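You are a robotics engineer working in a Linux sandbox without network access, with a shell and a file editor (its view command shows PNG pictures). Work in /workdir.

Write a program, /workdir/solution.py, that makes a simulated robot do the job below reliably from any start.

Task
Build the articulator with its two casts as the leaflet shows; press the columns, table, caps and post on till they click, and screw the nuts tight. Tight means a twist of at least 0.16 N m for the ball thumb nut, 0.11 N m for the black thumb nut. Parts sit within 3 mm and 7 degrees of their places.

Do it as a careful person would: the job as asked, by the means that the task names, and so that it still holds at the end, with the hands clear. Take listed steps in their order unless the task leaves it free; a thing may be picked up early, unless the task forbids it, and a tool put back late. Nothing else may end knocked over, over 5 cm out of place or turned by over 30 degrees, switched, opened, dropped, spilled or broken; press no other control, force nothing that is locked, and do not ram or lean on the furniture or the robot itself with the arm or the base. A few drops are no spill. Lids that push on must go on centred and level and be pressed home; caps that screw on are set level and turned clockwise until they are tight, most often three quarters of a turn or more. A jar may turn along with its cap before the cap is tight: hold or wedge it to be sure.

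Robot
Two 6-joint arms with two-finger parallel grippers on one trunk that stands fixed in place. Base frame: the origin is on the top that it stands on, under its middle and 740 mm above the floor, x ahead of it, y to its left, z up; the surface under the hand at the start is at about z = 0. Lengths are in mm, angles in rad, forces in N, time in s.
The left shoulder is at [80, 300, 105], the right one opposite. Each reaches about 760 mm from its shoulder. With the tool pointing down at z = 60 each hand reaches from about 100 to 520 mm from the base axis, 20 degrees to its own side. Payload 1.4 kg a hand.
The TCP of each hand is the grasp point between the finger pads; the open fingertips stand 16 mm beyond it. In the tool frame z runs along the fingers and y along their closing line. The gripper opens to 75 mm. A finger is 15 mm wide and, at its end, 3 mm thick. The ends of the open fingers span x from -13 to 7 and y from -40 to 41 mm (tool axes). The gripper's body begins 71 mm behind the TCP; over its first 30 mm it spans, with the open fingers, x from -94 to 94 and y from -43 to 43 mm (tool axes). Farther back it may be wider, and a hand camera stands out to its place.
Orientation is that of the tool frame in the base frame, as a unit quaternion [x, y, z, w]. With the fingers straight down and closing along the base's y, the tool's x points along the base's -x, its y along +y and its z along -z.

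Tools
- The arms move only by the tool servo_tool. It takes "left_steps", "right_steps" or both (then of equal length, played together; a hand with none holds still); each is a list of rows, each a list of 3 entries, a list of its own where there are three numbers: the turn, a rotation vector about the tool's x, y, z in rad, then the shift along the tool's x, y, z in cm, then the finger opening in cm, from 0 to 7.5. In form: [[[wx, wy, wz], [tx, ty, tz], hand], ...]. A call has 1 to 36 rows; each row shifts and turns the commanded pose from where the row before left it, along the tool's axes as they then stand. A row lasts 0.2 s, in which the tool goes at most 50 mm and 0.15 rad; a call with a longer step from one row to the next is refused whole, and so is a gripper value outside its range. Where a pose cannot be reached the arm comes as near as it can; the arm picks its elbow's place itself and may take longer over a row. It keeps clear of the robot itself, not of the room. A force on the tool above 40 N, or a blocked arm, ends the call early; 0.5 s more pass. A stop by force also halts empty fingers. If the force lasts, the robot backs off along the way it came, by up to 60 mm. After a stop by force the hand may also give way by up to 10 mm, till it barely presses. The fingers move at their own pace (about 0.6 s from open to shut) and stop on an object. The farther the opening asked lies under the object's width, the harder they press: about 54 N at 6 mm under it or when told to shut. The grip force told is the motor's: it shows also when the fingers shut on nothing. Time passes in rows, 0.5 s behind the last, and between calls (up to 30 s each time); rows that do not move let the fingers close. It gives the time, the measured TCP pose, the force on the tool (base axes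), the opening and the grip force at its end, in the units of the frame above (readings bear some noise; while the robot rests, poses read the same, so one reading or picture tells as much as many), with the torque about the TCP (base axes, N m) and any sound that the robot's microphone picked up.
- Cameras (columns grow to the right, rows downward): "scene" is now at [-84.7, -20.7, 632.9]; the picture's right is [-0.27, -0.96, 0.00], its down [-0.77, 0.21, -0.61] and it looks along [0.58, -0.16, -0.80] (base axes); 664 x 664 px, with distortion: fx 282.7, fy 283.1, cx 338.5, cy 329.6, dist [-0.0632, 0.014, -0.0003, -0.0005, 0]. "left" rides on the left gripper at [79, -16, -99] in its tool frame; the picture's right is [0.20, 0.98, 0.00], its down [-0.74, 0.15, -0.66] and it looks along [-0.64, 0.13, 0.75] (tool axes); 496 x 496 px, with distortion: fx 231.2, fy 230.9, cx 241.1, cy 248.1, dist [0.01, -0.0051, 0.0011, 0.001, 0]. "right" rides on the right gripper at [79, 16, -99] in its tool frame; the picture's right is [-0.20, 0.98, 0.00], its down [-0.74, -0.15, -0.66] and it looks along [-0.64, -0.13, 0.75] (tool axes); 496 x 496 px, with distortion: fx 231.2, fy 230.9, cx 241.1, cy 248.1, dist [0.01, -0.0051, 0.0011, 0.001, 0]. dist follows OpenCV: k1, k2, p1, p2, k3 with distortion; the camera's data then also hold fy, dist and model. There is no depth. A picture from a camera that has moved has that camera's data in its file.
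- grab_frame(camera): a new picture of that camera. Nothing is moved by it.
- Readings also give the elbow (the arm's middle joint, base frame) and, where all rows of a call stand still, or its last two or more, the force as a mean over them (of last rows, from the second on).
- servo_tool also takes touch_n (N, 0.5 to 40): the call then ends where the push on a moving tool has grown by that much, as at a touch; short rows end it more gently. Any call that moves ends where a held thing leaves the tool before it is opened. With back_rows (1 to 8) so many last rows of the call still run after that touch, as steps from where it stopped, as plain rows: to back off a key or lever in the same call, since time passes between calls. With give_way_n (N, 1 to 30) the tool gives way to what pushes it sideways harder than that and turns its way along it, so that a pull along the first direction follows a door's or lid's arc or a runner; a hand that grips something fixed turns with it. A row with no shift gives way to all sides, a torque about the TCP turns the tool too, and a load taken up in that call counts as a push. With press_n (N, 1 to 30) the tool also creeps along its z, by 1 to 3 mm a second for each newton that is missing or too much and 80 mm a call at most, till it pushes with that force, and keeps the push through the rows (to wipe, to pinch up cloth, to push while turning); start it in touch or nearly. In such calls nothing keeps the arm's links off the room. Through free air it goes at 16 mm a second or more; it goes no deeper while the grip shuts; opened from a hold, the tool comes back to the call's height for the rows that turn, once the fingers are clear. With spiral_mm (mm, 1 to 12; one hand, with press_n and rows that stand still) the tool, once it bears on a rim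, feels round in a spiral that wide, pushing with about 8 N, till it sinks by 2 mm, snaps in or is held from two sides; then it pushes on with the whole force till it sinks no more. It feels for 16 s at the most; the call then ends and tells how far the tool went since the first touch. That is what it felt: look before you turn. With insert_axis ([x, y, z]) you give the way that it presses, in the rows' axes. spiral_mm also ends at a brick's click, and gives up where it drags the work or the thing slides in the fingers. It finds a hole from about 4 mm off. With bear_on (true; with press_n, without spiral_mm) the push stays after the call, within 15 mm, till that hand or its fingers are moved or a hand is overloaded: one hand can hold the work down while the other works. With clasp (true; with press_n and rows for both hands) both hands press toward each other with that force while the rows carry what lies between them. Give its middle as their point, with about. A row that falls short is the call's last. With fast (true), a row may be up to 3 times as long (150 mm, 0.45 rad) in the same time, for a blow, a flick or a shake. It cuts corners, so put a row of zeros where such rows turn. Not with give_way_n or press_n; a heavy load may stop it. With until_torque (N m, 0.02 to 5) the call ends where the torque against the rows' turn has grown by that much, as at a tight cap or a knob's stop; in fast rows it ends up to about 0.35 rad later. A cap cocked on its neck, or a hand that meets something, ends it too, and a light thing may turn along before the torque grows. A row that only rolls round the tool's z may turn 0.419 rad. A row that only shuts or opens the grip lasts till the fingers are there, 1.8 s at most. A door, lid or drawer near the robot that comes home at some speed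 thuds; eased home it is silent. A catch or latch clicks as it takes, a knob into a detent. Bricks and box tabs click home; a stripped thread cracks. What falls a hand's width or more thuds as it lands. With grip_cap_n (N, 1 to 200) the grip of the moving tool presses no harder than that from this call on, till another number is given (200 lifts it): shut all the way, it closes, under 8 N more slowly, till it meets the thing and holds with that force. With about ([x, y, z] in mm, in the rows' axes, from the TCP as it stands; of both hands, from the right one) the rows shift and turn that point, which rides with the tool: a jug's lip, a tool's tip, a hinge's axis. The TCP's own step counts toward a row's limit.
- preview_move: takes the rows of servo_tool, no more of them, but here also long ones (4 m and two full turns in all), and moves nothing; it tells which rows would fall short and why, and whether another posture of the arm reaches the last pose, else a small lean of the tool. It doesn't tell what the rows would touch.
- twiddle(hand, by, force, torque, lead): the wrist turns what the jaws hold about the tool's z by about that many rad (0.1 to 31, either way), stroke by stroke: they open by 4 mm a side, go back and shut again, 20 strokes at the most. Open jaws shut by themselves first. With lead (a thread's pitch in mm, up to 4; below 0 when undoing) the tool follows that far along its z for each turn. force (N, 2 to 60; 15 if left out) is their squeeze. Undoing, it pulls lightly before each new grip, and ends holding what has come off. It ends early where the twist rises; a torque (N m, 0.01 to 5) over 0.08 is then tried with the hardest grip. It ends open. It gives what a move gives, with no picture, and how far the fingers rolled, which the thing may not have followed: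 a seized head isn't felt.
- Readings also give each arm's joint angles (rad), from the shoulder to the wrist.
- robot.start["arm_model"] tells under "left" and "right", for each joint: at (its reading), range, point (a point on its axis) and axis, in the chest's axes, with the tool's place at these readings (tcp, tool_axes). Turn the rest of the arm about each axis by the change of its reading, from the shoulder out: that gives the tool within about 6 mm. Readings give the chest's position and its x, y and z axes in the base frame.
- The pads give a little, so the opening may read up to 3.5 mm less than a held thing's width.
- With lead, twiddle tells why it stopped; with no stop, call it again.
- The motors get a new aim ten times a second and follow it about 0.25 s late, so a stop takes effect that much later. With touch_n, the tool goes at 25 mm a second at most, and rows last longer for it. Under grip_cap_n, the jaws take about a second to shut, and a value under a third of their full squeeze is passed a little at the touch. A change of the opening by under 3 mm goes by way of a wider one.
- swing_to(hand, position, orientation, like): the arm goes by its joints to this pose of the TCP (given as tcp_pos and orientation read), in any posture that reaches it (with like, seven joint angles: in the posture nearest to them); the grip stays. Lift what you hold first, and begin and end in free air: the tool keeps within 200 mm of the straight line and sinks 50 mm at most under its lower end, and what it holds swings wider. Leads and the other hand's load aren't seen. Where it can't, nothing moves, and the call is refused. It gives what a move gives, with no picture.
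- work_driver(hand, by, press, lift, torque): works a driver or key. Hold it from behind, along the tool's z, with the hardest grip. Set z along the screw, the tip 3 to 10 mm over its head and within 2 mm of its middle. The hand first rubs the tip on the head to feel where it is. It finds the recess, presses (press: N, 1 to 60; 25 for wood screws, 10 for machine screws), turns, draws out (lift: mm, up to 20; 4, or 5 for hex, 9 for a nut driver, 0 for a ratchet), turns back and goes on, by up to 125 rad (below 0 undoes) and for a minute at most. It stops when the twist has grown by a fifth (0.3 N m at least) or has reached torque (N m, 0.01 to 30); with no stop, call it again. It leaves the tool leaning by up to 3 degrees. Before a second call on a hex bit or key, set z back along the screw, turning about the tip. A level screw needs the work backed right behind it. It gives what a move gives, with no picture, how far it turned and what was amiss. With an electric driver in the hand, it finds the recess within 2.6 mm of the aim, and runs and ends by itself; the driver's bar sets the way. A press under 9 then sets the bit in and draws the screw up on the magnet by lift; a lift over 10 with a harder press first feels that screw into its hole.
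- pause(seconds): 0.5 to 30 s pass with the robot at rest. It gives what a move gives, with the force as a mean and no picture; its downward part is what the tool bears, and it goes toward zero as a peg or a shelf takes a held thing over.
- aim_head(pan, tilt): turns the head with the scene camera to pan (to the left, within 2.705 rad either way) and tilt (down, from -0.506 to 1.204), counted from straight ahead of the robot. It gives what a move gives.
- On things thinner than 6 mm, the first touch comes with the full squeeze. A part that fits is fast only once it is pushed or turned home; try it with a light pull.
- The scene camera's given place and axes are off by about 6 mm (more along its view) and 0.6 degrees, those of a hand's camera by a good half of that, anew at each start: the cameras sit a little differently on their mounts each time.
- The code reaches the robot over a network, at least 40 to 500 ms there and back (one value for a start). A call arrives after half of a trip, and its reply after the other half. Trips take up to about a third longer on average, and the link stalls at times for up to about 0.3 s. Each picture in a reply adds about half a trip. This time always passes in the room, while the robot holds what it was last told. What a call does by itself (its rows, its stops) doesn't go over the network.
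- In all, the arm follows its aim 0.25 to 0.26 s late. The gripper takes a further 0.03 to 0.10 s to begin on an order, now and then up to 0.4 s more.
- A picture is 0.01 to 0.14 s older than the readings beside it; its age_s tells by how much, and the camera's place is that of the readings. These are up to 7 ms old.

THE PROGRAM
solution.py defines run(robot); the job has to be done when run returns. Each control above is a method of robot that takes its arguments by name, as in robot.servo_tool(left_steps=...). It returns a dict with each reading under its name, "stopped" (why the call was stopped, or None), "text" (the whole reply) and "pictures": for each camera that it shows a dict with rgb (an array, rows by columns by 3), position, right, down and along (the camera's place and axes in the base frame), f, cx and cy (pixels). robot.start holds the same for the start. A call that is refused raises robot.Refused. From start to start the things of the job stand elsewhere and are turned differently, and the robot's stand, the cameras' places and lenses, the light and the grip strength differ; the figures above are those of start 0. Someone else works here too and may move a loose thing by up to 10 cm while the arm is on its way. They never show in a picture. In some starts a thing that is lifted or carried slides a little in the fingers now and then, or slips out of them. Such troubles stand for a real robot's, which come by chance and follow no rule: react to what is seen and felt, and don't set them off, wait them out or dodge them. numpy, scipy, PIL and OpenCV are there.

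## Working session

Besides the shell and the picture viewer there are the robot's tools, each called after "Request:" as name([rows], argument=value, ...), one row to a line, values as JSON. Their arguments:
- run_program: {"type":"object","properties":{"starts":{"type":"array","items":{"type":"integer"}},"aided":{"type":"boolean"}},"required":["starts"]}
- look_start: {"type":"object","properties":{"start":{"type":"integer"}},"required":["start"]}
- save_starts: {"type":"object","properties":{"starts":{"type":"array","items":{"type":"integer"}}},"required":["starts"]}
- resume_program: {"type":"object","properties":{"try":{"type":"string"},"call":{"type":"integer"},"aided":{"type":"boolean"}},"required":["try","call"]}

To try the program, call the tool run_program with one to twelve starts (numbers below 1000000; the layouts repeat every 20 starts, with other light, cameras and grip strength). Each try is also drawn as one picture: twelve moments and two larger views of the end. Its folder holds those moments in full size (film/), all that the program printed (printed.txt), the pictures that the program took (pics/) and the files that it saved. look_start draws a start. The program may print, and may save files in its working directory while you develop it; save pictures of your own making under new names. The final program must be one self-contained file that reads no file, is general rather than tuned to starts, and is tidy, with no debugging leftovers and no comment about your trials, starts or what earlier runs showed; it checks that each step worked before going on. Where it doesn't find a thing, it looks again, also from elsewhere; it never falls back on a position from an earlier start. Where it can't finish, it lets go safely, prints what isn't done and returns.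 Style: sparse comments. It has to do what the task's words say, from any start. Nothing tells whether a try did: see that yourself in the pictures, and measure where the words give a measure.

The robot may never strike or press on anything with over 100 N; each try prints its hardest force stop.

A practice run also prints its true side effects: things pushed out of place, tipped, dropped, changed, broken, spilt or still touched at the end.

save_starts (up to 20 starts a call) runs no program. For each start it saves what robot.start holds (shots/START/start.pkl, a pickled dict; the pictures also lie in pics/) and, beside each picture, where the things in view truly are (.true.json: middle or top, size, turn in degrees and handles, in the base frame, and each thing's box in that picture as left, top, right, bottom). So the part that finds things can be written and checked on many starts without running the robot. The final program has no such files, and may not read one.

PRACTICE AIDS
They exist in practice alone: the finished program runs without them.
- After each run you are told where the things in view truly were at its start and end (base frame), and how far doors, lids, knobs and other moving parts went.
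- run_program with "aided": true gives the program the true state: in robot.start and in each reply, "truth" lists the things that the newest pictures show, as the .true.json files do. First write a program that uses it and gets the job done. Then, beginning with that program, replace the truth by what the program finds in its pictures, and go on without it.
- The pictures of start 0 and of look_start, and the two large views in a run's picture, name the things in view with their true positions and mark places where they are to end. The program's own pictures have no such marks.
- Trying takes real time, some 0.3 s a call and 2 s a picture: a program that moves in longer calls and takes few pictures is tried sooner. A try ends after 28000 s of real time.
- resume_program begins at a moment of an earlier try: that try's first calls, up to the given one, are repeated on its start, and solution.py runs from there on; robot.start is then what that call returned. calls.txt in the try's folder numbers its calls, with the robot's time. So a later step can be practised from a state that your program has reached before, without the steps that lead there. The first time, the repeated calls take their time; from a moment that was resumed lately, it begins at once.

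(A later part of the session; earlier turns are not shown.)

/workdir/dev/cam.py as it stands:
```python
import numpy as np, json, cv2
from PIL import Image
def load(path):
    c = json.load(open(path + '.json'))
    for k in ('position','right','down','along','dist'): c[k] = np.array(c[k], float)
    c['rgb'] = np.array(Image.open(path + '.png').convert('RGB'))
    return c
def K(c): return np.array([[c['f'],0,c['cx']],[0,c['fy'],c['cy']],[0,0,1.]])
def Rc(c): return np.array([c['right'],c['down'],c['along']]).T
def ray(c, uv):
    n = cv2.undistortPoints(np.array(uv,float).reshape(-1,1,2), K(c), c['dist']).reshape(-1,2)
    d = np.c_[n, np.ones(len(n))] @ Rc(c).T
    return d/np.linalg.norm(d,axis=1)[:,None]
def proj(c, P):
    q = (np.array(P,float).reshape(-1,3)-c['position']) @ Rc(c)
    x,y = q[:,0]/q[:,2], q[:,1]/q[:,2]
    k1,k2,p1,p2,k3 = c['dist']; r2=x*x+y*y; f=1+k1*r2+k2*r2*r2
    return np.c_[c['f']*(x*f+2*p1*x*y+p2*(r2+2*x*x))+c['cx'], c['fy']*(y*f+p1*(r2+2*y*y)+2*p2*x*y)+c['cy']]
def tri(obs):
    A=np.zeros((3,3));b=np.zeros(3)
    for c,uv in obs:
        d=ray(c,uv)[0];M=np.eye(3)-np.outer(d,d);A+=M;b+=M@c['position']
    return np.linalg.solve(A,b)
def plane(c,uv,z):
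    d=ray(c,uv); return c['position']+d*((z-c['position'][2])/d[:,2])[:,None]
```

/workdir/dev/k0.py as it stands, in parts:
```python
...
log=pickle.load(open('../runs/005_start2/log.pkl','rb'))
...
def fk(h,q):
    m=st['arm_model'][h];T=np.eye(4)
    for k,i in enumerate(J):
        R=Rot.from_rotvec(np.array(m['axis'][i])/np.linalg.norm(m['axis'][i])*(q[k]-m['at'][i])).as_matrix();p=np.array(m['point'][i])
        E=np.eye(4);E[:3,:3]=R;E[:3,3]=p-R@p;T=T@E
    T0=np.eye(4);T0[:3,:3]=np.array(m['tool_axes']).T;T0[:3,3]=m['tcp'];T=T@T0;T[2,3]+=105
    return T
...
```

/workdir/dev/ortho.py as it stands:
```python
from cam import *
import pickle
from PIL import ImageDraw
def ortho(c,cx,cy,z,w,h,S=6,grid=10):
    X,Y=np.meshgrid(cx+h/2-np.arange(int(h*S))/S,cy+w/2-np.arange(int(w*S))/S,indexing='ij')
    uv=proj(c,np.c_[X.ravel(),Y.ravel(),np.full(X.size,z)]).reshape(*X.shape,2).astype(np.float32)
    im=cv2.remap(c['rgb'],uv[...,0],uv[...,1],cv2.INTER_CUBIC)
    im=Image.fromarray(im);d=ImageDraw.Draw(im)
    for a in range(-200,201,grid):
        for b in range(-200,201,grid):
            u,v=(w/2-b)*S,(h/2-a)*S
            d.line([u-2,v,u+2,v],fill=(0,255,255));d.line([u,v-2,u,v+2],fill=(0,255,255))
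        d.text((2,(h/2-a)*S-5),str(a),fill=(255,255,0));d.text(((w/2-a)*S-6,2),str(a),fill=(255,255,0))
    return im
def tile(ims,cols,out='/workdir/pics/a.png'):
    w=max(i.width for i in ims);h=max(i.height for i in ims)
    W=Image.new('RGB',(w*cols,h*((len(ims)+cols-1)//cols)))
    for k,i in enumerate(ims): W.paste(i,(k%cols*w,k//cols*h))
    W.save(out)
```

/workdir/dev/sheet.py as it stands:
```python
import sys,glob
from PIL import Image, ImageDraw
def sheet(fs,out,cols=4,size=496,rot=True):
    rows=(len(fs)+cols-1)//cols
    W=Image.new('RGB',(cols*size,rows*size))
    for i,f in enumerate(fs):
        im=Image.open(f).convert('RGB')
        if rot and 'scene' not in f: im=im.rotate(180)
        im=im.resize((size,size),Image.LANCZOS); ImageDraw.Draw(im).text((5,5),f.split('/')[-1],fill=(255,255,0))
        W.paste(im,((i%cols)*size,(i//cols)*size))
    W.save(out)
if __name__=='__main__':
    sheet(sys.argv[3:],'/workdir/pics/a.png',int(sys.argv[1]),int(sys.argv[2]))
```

Request:
run_program(starts=[2,7])

```text
start 2: the program ran to its end; ended at 76 s after 79 calls; force stops 0; side effects: none; picture: runs/007_start2/film.png
truly, at the start (base frame, mm): cross bar middle [230.0, 55.0, 13.0], turned -90.0 degrees; green mounting plate middle [225.0, -200.0, 16.0], turned -90.0 degrees; yellow lower cast middle [230.0, -297.0, 28.0], turned -90.0 degrees; pink wax bite middle [327.0, 60.0, 14.0], turned -90.0 degrees; blue upper cast middle [230.0, -394.0, 32.0], turned -90.0 degrees; orange mounting plate middle [320.0, -240.0, 22.0], turned -90.0 degrees; upper frame middle [372.0, -360.0, 21.0], turned -90.0 degrees; yellow lock pin middle [415.0, -170.0, 37.0], turned -90.0 degrees; yellow lock pin middle [415.0, -210.0, 37.0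], turned -90.0 degrees; incisal pin middle [416.0, -248.0, 73.0], turned -90.0 degrees; red column middle [420.0, 155.0, 51.0], turned -90.0 degrees; blue column middle [420.0, 220.0, 51.0], turned -90.0 degrees; ball thumb nut middle [360.0, 155.0, 24.0], turned -90.0 degrees; ball thumb nut middle [360.0, 220.0, 24.0], turned -90.0 degrees; incisal table middle [300.0, 155.0, 14.0], turned -90.0 degrees; black thumb nut middle [405.0, -50.0, 15.0], turned -90.0 degrees
truly, at the end (base frame, mm): cross bar middle [230.0, 55.0, 13.0], turned -90.0 degrees; green mounting plate middle [225.0, -200.0, 16.0], turned -90.0 degrees; yellow lower cast middle [230.0, -297.0, 28.0], turned -90.0 degrees; pink wax bite middle [327.0, 60.0, 14.0], turned -90.0 degrees; blue upper cast middle [230.0, -394.0, 32.0], turned -90.0 degrees; orange mounting plate middle [320.0, -240.0, 22.0], turned -90.0 degrees; upper frame middle [350.0, -338.0, 21.0], turned -91.0 degrees; yellow lock pin middle [415.0, -170.0, 37.0], turned -90.0 degrees; yellow lock pin middle [415.0, -210.0, 37.0], turned -90.0 degrees; incisal pin middle [416.0, -248.0, 73.0], turned -90.0 degrees; red column middle [420.0, 155.0, 51.0], turned -90.0 degrees; blue column middle [420.0, 220.0, 51.0], turned -90.0 degrees; ball thumb nut middle [360.0, 155.0, 24.0], turned -90.0 degrees; ball thumb nut middle [360.0, 220.0, 24.0], turned -90.0 degrees; incisal table middle [300.0, 155.0, 14.0], turned -90.0 degrees; black thumb nut middle [405.0, -50.0, 15.0], turned -90.0 degrees
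.   3. ] [ 0.04 -0.28  0.25] [-6.3, -1.0, -4.9] 75.2 23.4 []
r [ 300 -100  190] err [-1.5  1.8  1.1] [ 0.1  -0.02  0.5 ] [2.5, 2.8, 3.2] 75.2 25.6 []
r [300  30  80] err [ 0.7 -1.7  2.3] [-0.22  0.05 -0.52] [-3.4, -4.5, -2.3] 75.2 27.5 []
r [340  60  70] err [-0.1 -0.5  0.5] [ 0.22  0.03 -0.09] [-5.0, -5.3, -2.0] 75.2 28.8 []
r [240  70  50] err [-0.5  0.7  2.7] [ 0.49  0.16 -0.4 ] [-1.5, -4.4, -0.2] 75.2 30.6 []
r [260  20  50] err [ 0.4 -0.9  0.1] [-0.45  0.35  0.49] [4.5, 5.6, 0.4] 75.2 32.9 []
r [ 260 -150  150] err [ 1.2 -0.7  1.5] [-0.11 -0.11  0.11] [-0.2, -0.2, -1.9] 75.2 34.9 []
r [ 220 -330  150] err [ 2.  -0.3  2.1] [-0.57 -0.11 -0.11] [4.3, -0.7, 2.3] 75.2 36.9 []
l [450 190 170] err [-2.3  1.9 -0.9] [ 0.05  0.51 -0.22] [3.1, -1.0, 0.5] 74.9 38.4 []
l [400 190 150] err [0.4 1.4 0.8] [ 0.25 -0.21 -0.21] [-4.4, 2.7, -2.1] 74.9 39.5 []
l [330 190 130] err [0.7 0.2 1. ] [ 0.23 -0.11 -0.46] [6.0, -1.2, 2.3] 74.9 40.8 []
l [320 190  70] err [-0.7  1.1  0.9] [ 0.34  0.   -0.46] [7.0, -1.7, 1.5] 74.9 42.0 []
l [280 190  60] err [0.1 1.5 0.6] [ 0.23  0.   -0.46] [4.1, -1.0, 0.9] 74.9 43.1 []
l [240 190  70] err [ 1.5 -0.2 -0.5] [-0.16 -0.04  0.51] [-2.4, 1.5, -0.3] 74.9 45.3 []
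l [290 190  70] err [ 0.5 -0.1 -0.4] [ 0.21  0.1  -0.31] [3.6, -1.0, 1.1] 74.9 48.8 []
l [300 190 100] err [-0.5  0.2 -0.4] [0.01 0.46 0.26] [2.5, -2.8, 2.3] 74.9 51.2 []
l [330 190 100] err [ 1.   0.4 -0.5] [-0.19 -0.13  0.18] [-3.5, 1.2, -2.3] 74.9 52.3 []
l [340 190 150] err [ 0.8  1.5 -1.2] [-0.19 -0.13  0.18] [-3.5, 1.2, -3.3] 74.9 53.4 []
l [440 190 160] err [-1.4  1.  -2.1] [0.16 0.46 0.2 ] [-4.2, 0.9, -2.8] 74.9 54.8 []
l [330 100 130] err [-0.9  1.3 -1.5] [ 0.08 -0.14  0.45] [-4.9, 4.0, -2.6] 74.9 57.1 []
l [370  60  50] err [-0.3  0.2 -0.8] [ 0.34  0.23 -0.46] [-5.8, 4.7, -1.1] 74.9 58.5 []
l [327  40  50] err [ 0.1 -0.4 -1.5] [0.16 0.03 0.52] [-3.0, 2.2, -2.3] 74.9 61.1 []
l [340  60  50] err [-0.6 -0.3 -1.9] [ 0.28  0.23 -0.38] [-1.8, 0.3, -1.3] 74.9 64.5 []
l [260  55  50] err [-0.5  0.  -2.6] [0.   0.   0.23] [4.6, -4.0, 0.5] 74.9 66.2 []
l [230  55  50] err [ 0.  -0.3 -2. ] [0.38 0.15 0.36] [3.2, -5.1, 0.4] 74.9 68.7 []
l [290   0  70] err [ 2.   0.3 -1.3] [ 0.    0.   -0.41] [2.1, -2.4, 0.9] 74.9 70.1 []
l [300 -70  90] err [-0.3  0.9 -2.1] [ 0.03  0.29 -0.37] [3.1, -5.6, 1.5] 74.9 71.6 []
l [300 100 170] err [ 0.5 -0.1 -1.1] [ 0.06 -0.04 -0.34] [-3.1, 2.4, -4.0] 74.9 73.6 []
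l [220 380 150] err [ 1.2  0.7 -0.9] [ 0.23 -0.11  0.46] [-1.6, -1.7, -2.9] 74.9 76.2 []

start 7: the program ran to its end; ended at 81 s after 79 calls; force stops 0; side effects: none; picture: runs/007_start7/film.png
truly, at the start (base frame, mm): cross bar middle [230.0, 55.0, 13.0], turned -90.0 degrees; green mounting plate middle [225.0, -200.0, 16.0], turned -90.0 degrees; yellow lower cast middle [230.0, -297.0, 28.0], turned -90.0 degrees; pink wax bite middle [327.0, 60.0, 14.0], turned -90.0 degrees; orange mounting plate middle [320.0, -240.0, 22.0], turned -90.0 degrees; upper frame middle [372.0, -360.0, 21.0], turned -90.0 degrees; yellow lock pin middle [415.0, -170.0, 37.0], turned -90.0 degrees; yellow lock pin middle [415.0, -210.0, 37.0], turned -90.0 degrees; incisal pin middle [417.0, -248.0, 73.0], turned -85.0 degrees; red column middle [420.0, 155.0, 51.0], turned -90.0 degrees; blue column middle [420.0, 220.0, 51.0], turned -90.0 degrees; ball thumb nut middle [360.0, 155.0, 24.0], turned -90.0 degrees; ball thumb nut middle [360.0, 220.0, 24.0], turned -90.0 degrees; incisal table middle [300.0, 155.0, 14.0], turned -90.0 degrees; black thumb nut middle [405.0, -50.0, 15.0], turned -90.0 degrees; teal condyle cap middle [240.0, 160.0, 14.0], turned -90.0 degrees
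truly, at the end (base frame, mm): cross bar middle [230.0, 55.0, 13.0], turned -90.0 degrees; green mounting plate middle [225.0, -200.0, 16.0], turned -90.0 degrees; yellow lower cast middle [230.0, -297.0, 28.0], turned -90.0 degrees; pink wax bite middle [327.0, 60.0, 14.0], turned -90.0 degrees; blue upper cast middle [230.0, -394.0, 32.0], turned -90.0 degrees; orange mounting plate middle [320.0, -240.0, 22.0], turned -90.0 degrees; upper frame middle [372.0, -360.0, 21.0], turned -90.0 degrees; yellow lock pin middle [415.0, -170.0, 37.0], turned -90.0 degrees; yellow lock pin middle [415.0, -210.0, 37.0], turned -90.0 degrees; incisal pin middle [417.0, -248.0, 73.0], turned -85.0 degrees; red column middle [420.0, 155.0, 51.0], turned -90.0 degrees; blue column middle [420.0, 220.0, 51.0], turned -90.0 degrees; ball thumb nut middle [360.0, 155.0, 24.0], turned -90.0 degrees; ball thumb nut middle [360.0, 220.0, 24.0], turned -90.0 degrees; incisal table middle [300.0, 155.0, 14.0], turned -90.0 degrees; black thumb nut middle [405.0, -50.0, 15.0], turned -90.0 degrees
] err [-0.2  0.7  0.1] [ 0.01 -0.17  0.36] [-6.5, -1.7, -4.6] 74.9 24.5 []
r [ 300 -100  190] err [-0.2  3.  -0.9] [ 0.1  -0.13  0.5 ] [2.4, 2.7, 1.7] 74.9 26.9 []
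r [300  30  80] err [ 1.1 -0.8  2.4] [-0.2 -0.1 -0.4] [2.5, 3.4, 1.8] 74.9 28.9 []
r [340  60  70] err [ 0.6 -0.7  0.1] [ 0.19 -0.24 -0.36] [-5.9, -5.9, -2.3] 74.9 30.4 []
r [240  70  50] err [-0.9  0.   2.5] [ 0.24  0.41 -0.16] [-3.8, -8.4, -2.0] 74.9 32.4 []
r [260  20  50] err [-0.4 -1.8 -0.4] [-0.17  0.19  0.49] [3.9, 5.4, 0.4] 74.9 34.8 []
r [ 260 -150  150] err [0.4 2.4 0.1] [0.11 0.11 0.23] [-0.3, -0.4, -3.9] 74.9 36.9 []
r [ 220 -330  150] err [1.2 1.7 0.6] [-0.23  0.   -0.11] [2.6, -0.7, 1.8] 74.9 39.0 []
l [450 190 170] err [-2.5 -0.1 -1.1] [ 0.14  0.51 -0.09] [-6.9, 2.7, -3.8] 74.9 40.6 []
l [400 190 150] err [0.6 1.5 2.9] [ 0.25 -0.44 -0.21] [5.4, -2.0, 2.1] 74.9 41.7 []
l [330 190 130] err [ 1.9 -0.1  0.9] [ 0.34  0.   -0.46] [5.9, -0.5, 1.4] 74.9 43.1 []
l [320 190  70] err [-0.6 -0.6 -0.2] [ 0.34  0.   -0.46] [5.0, -0.8, 1.5] 74.9 44.5 []
l [280 190  60] err [-1.3  1.9 -0.7] [ 0.34  0.11 -0.46] [5.1, -1.7, 0.7] 74.9 45.6 []
l [240 190  70] err [ 1.6  1.  -0.7] [-0.11 -0.2   0.41] [3.4, -3.2, 0.9] 74.9 48.0 []
l [290 190  70] err [ 0.3 -1.  -0.7] [ 0.1   0.05 -0.56] [1.8, -1.2, -0.3] 74.9 51.7 []
l [300 190 100] err [-1.2  0.  -1.3] [0.   0.46 0.  ] [-0.1, 1.8, 1.4] 74.9 54.2 []
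l [330 190 100] err [ 0.7 -0.1 -0.6] [-0.05 -0.24  0.47] [-0.3, -1.9, -0.8] 74.9 55.6 []
l [340 190 150] err [ 1.2  0.  -0.3] [-0.12 -0.24  0.32] [-3.1, 0.2, -3.6] 74.9 56.8 []
l [440 190 160] err [-2.3  0.9 -0.4] [0.06 0.46 0.41] [-6.2, 1.4, -3.0] 74.9 58.4 []
l [330 100 130] err [0.1 1.  0. ] [-0.15 -0.55  0.34] [-5.9, 4.9, -2.6] 74.9 60.7 []
l [370  60  50] err [-2.2  0.1 -0.5] [ 0.11  0.11 -0.34] [-6.4, 4.5, -1.6] 74.9 62.3 []
l [327  40  50] err [ 0.3  0.7 -1.8] [0.07 0.09 0.36] [4.7, -5.8, 1.4] 74.9 64.9 []
l [340  60  50] err [-1.6  0.4 -1. ] [ 0.28  0.23 -0.38] [6.1, -4.6, 0.6] 74.9 68.7 []
l [260  55  50] err [-1.1 -1.6  0.4] [0.34 0.46 0.46] [-0.2, -0.1, -0.8] 74.9 70.4 []
l [230  55  50] err [ 0.4  0.3 -2.4] [0.36 0.31 0.36] [3.4, -4.2, 0.6] 74.9 73.0 []
l [290   0  70] err [ 0.8 -0.  -1.9] [-0.15 -0.31 -0.31] [-5.5, 7.1, -1.1] 74.9 74.4 []
l [300 -70  90] err [-1.   0.5 -1.6] [ 0.45  0.49 -0.18] [4.6, -6.6, 0.8] 74.9 76.2 []
l [300 100 170] err [-0.4 -1.4 -0.3] [-0.22  0.08 -0.74] [0.2, 0.6, -2.6] 74.9 78.3 []
l [220 380 150] err [ 1.9 -0.8  0.3] [ 0.11 -0.11 -0.11] [2.9, 1.9, 2.2] 74.9 81.0 []
```

```bash
cd /workdir; ls runs; ls -l --time-style=full-iso runs/00[78]*/log.pkl runs/00[78]*/solution.py; python3 dev/sheet.py 4 496 $(ls runs/007_start2/pics/*_right.png | sed -n '3,6p;8,11p;13p') $(ls runs/007_start2/pics/*_left.png | sed -n '10p;12p;15p')
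```

```text
002_start1
003_start2
004_start2
005_start2
006_start2
007_start2
007_start7
-rw-r--r-- 1 agent agent 30784156 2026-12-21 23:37:47.129316956 +0000 runs/007_start2/log.pkl
-rw-r--r-- 1 agent agent     3771 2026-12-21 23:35:09.287598332 +0000 runs/007_start2/solution.py
-rw-r--r-- 1 agent agent 30784214 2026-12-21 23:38:37.845319082 +0000 runs/007_start7/log.pkl
-rw-r--r-- 1 agent agent     3771 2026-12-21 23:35:56.945249947 +0000 runs/007_start7/solution.py
```

View /workdir/pics/a.png

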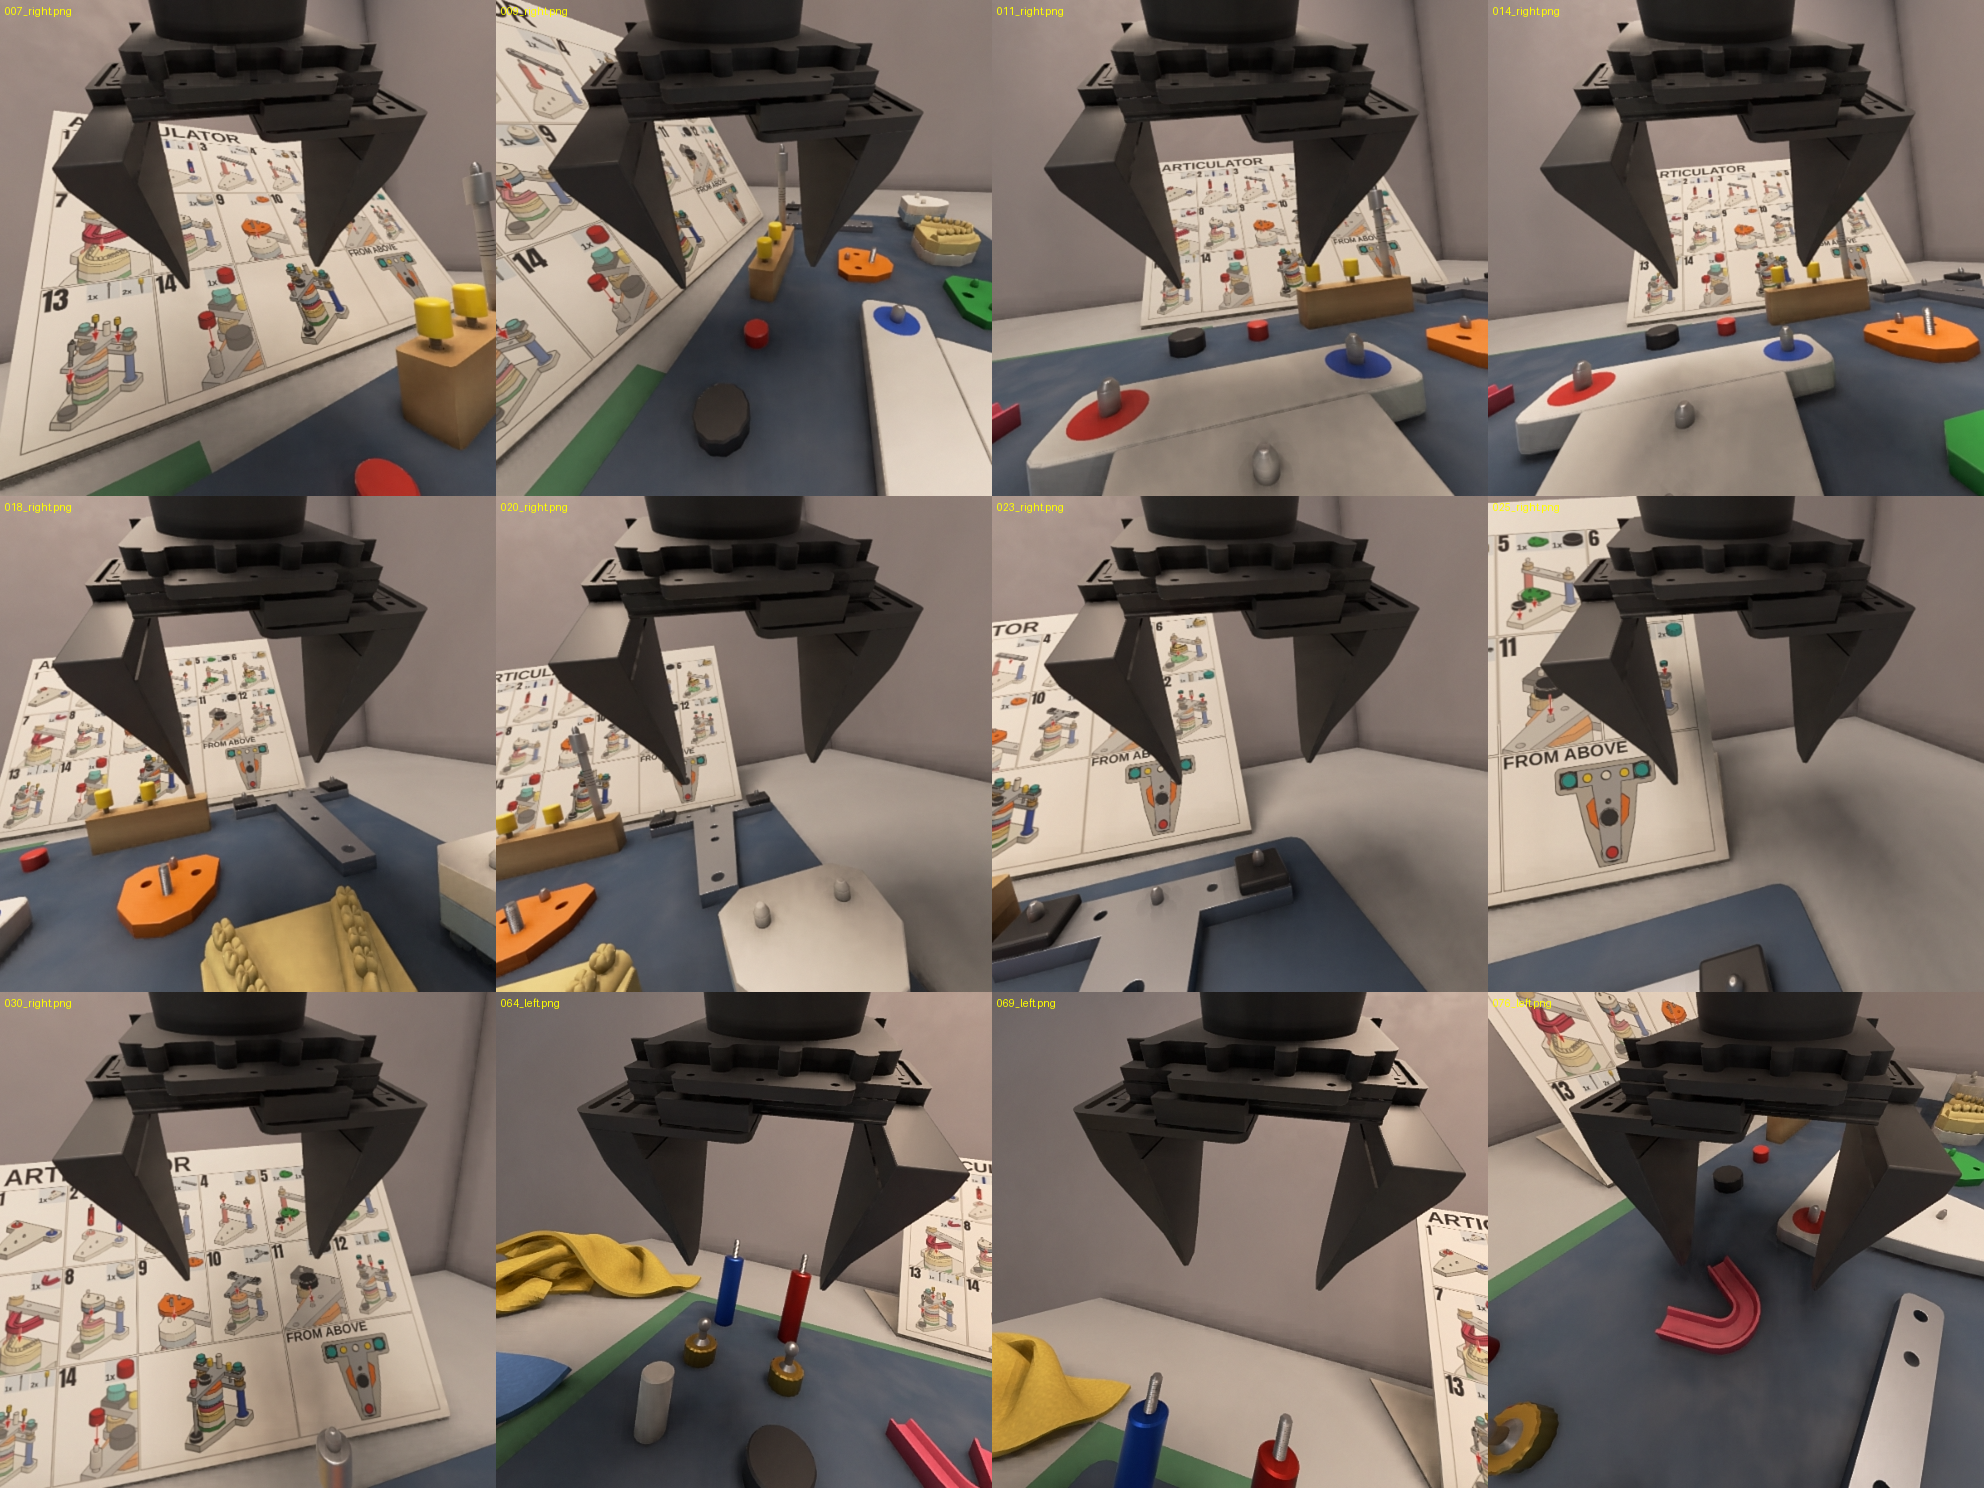

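```bash
cd /workdir/dev; cat > zoom.py <<'EOF'
from PIL import Image, ImageDraw
import numpy as np
from ortho import tile
def zoom(f,x0,y0,w,h,S,gam=1,step=20):
    im=Image.open(f).convert('RGB').rotate(180) if isinstance(f,str) else Image.fromarray(f).rotate(180)
    im=Image.fromarray((255*(np.array(im)/255.)**gam).astype(np.uint8)).crop((x0,y0,x0+w,y0+h)).resize((int(w*S),int(h*S)),Image.BICUBIC)
    d=ImageDraw.Draw(im)
    for x in range(-x0%step+x0,x0+w,step):
        d.text(((x-x0+.5)*S-8,0),str(x),fill=(255,255,0))
        for y in range(-y0%step+y0,y0+h,step):
            u,v=(x-x0+.5)*S,(y-y0+.5)*S; d.line([u-2,v,u+2,v],fill=(0,255,255));d.line([u,v-2,u,v+2],fill=(0,255,255))
    for y in range(-y0%step+y0,y0+h,step): d.text((0,(y-y0+.5)*S-5),str(y),fill=(255,255,0))
    return im
EOF
python3 -c "
from zoom import *
p='../runs/006_start2/pics/'
tile([zoom('../runs/007_start2/pics/023_right.png',40,60,400,240,4,.6),zoom(p+'031_right.png',40,60,400,240,4,.6)],1)"
```

```text
(no output)
```

View /workdir/pics/a.png

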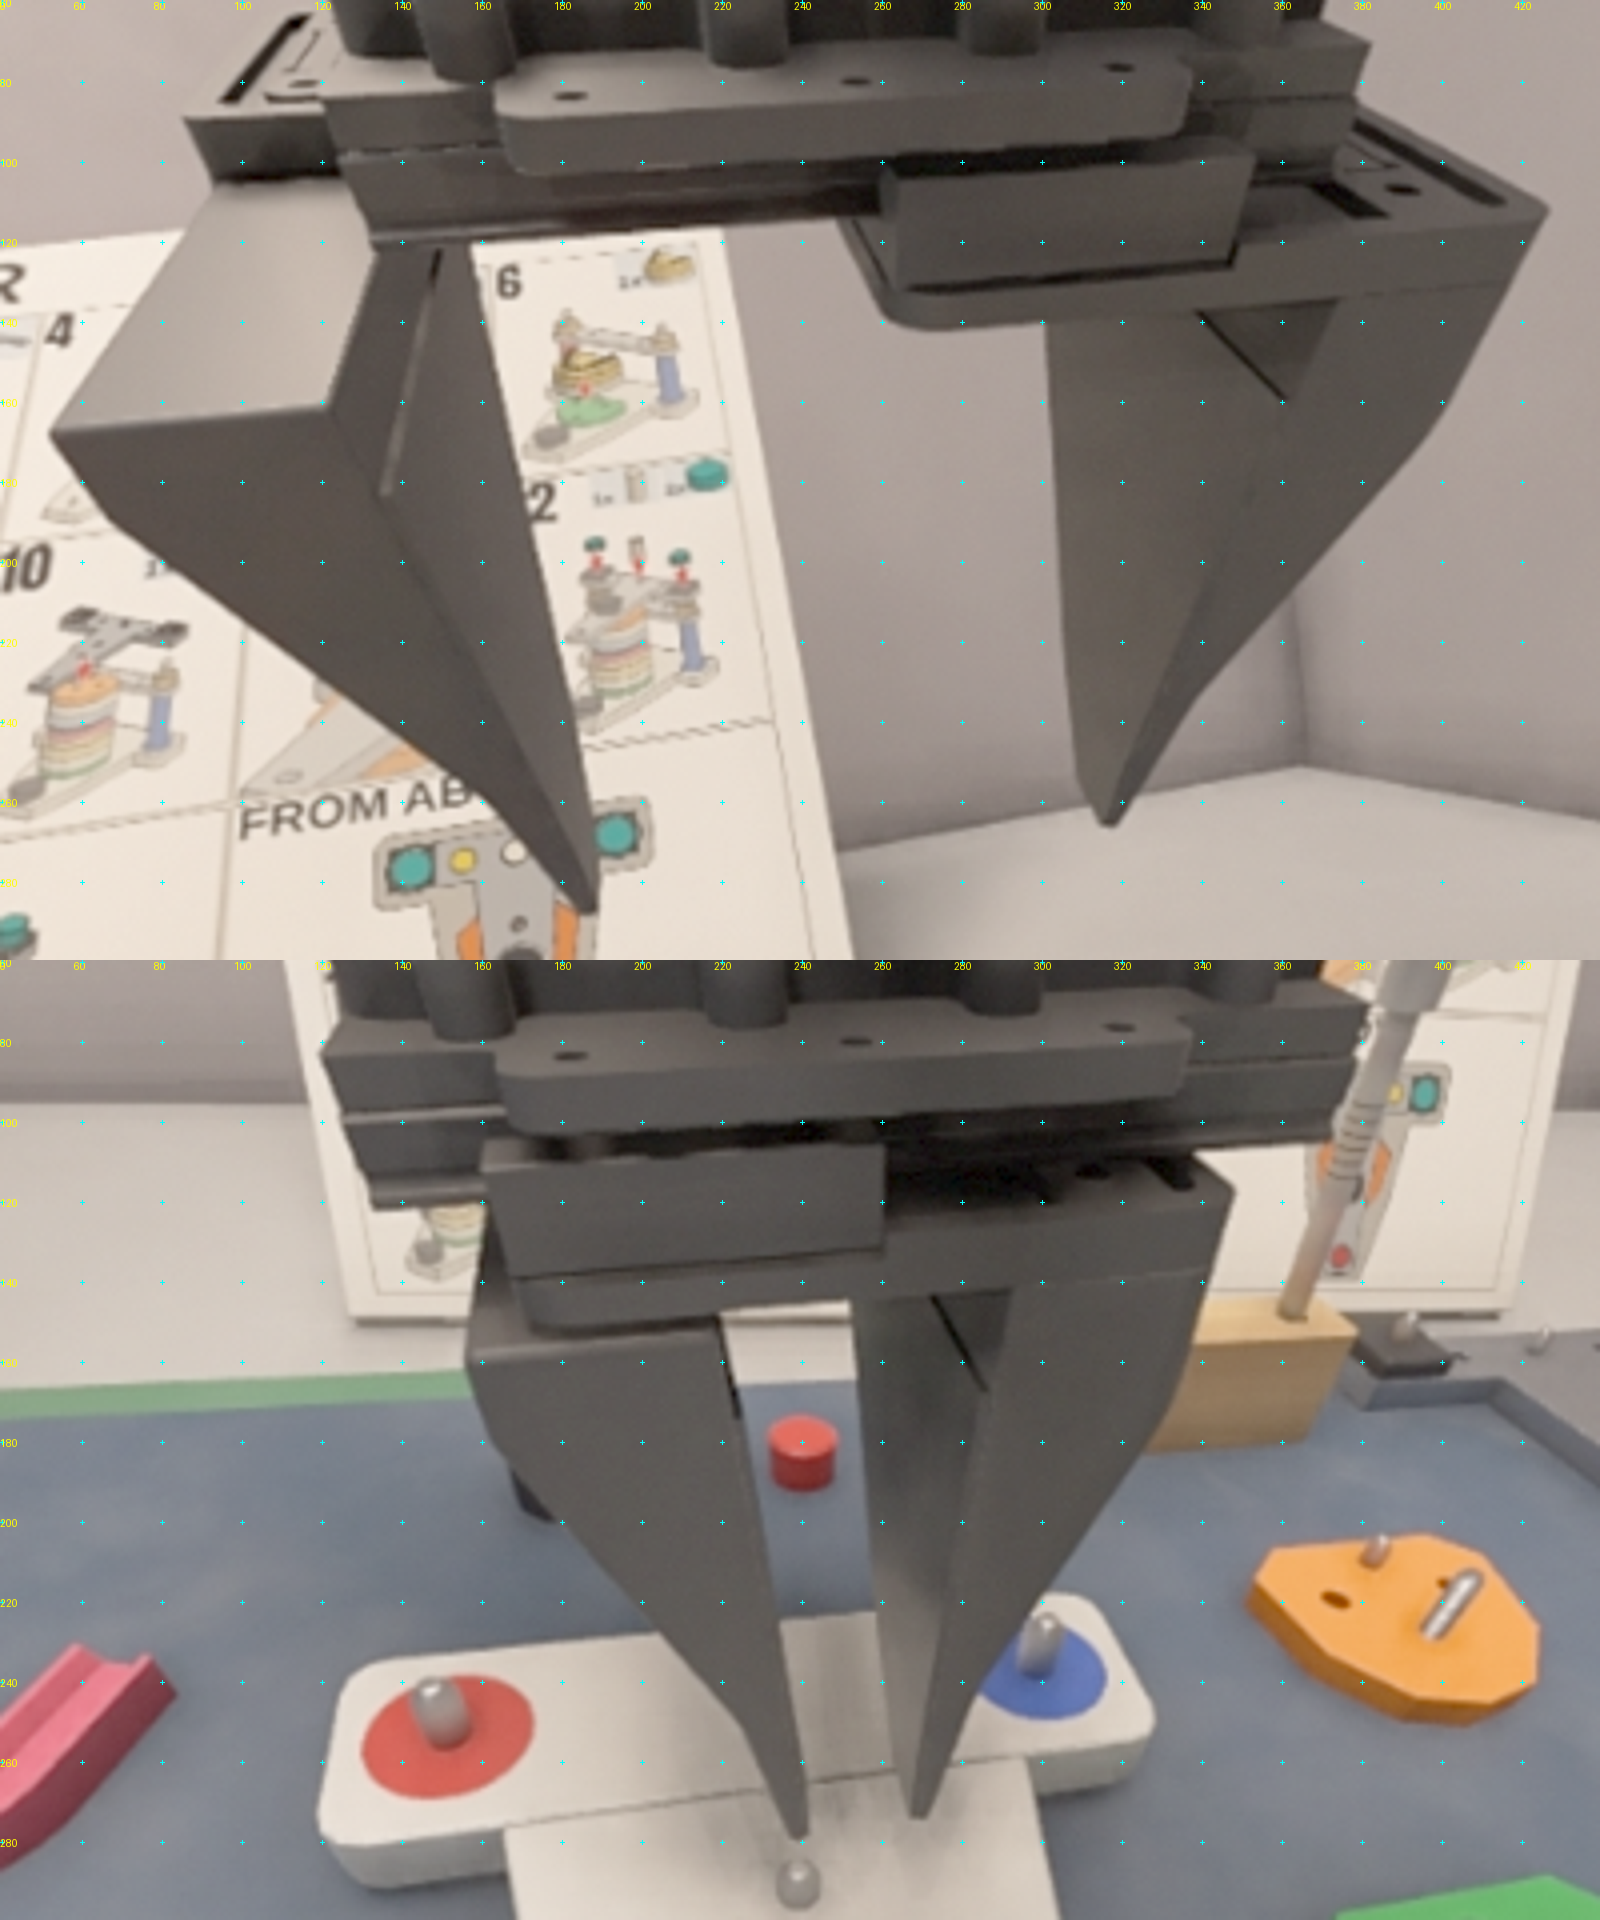

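```bash
cd /workdir/dev; cat > fing.py <<'EOF'
from cam import *
from k0 import *
x=np.load('x0.npy')
l=log[3];q=np.array(l['last']['right_joint angles'])[J];T=fk('right',q);c=dict(l['pic'])
C=np.eye(4);C[:3,:3]=Rc(c);C[:3,3]=c['position'];C=np.linalg.inv(T)@C
print(C)
C[:3,3]=[79,16.3,-99.1]
M=np.eye(4);M[:3,:3]=Rot.from_rotvec(x[9:12]).as_matrix();M[:3,3]=x[6:9];C=M@C
def cam(sh):
    d=dict(c);d['position']=C[:3,3]-[0,sh,0];d['right'],d['down'],d['along']=C[:3,:3].T;return d
for s,n,a,b in [(1,'outer top',(52,167),(156,158.5)),(1,'inner top',(121.5,161),(219.5,151)),(1,'kink',(66,188),(165,181)),(1,'tip o',(185,287.5),(236.5,278.5)),(1,'tip i',(188.3,287),(240.5,278.5)),(1,'k2',(163,258),(225,251)),
  (-1,'top outer',(426.5,112),(348.5,117)),(-1,'plate bot',(418,130),(342,136)),(-1,'kink',(397,166),(330,172)),(-1,'tip i',(315,266),(267.5,274)),(-1,'tip o',(318.5,265.5),(271,273.5)),(-1,'far tip',(309,255),(263,262)),(-1,'k2',(338,233),(283,240)),(-1,'slider',(265,140.5),(173,151.5)),(-1,'slider top',(260,101),(160,107)),(-1,'groove',(361,159),(286,167))]:
    o=[(cam(s*37.6),495-np.array(a)),(cam(s*7.45),495-np.array(b))];P=tri(o);print(s,n,P,[ (proj(k,P)-u)[0] for k,u in o])
# inner-face plane points
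for s,g,n,a in [(-1,75.2,'far edge',(301,140)),(-1,75.2,'far edge',(306,225)),(-1,14.9,'far edge',(252.5,145)),(-1,14.9,'far',(259,230)),(-1,75.2,'near edge',(373,135)),(-1,75.2,'near edge',(345,205)),(1,75.2,'far edge',(157.5,121)),(1,75.2,'far edge',(180,220)),(1,75.2,'far edge',(188,265)),(1,75.2,'near',(150,213))]:
    k=cam(s*g/2);d=ray(k,495-np.array(a))[0];print(s,n,k['position']-d*k['position'][1]/d[1])
EOF
python3 fing.py; python3 -c "
from zoom import *
p='../runs/006_start2/pics/'
tile([zoom(p+f'{n:03d}_left.png',140,180,220,230,3,.5) for n in (7,9,11,14,17)],3)"
```

```text
[[ -0.2   -0.74  -0.64  78.91]
 [  0.98  -0.15  -0.13  16.63]
 [ -0.    -0.66   0.75 -99.54]
 [  0.     0.     0.     1.  ]]
1 outer top [  5.34  25.39 -61.2 ] [array([-0.22, -0.63]), array([0.17, 0.59])]
1 inner top [  6.95   5.02 -62.16] [array([0.15, 0.37]), array([-0.02, -0.36])]
1 kink [  7.68  24.39 -54.72] [array([-0.52, -1.78]), array([0.34, 1.68])]
1 tip o [ 3.88  3.53 18.02] [array([0.04, 0.03]), array([ 0.02, -0.05])]
1 tip i [ 5.28  1.3  16.28] [array([-0.  , -0.28]), array([0.07, 0.26])]
1 k2 [ 3.72  7.9  -9.5 ] [array([-0.12, -1.29]), array([0.17, 1.24])]
-1 top outer [  4.48 -24.68 -68.09] [array([-0.23,  0.91]), array([ 0.13, -0.94])]
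-1 plate bot [  6.29 -23.13 -62.74] [array([-0.15,  0.76]), array([ 0.08, -0.79])]
-1 kink [  4.89 -23.29 -47.75] [array([-0.08,  1.02]), array([ 0.03, -1.06])]
-1 tip i [ 5.48 -0.2  16.61] [array([0.05, 0.11]), array([ 0.  , -0.13])]
-1 tip o [ 5.84 -2.24 16.17] [array([0.05, 0.12]), array([ 0.  , -0.14])]
-1 far tip [-3.36  0.5  16.14] [array([0.07, 0.31]), array([-0.02, -0.33])]
-1 k2 [  5.42  -7.11 -11.43] [array([0.11, 0.75]), array([-0.07, -0.79])]
-1 slider [  5.45  34.51 -63.21] [array([-0.07, -1.19]), array([0.33, 1.23])]
-1 slider top [  0.71  35.41 -73.96] [array([0.04, 0.38]), array([-0.06, -0.4 ])]
-1 groove [  6.48  -3.7  -53.52] [array([0.  , 0.24]), array([ 0.01, -0.25])]
-1 far edge [-45.31   0.   -38.21]
-1 far edge [-16.8    0.     2.64]
-1 far edge [-37.51   0.   -41.79]
-1 far [-18.29   0.     2.46]
-1 near edge [ 12.73   0.   -65.43]
-1 near edge [ 12.     0.   -35.96]
1 far edge [-45.82   0.   -53.81]
1 far edge [-23.92   0.    -9.11]
1 far edge [-6.08  0.   10.31]
1 near [ 17.51   0.   -49.21]
```

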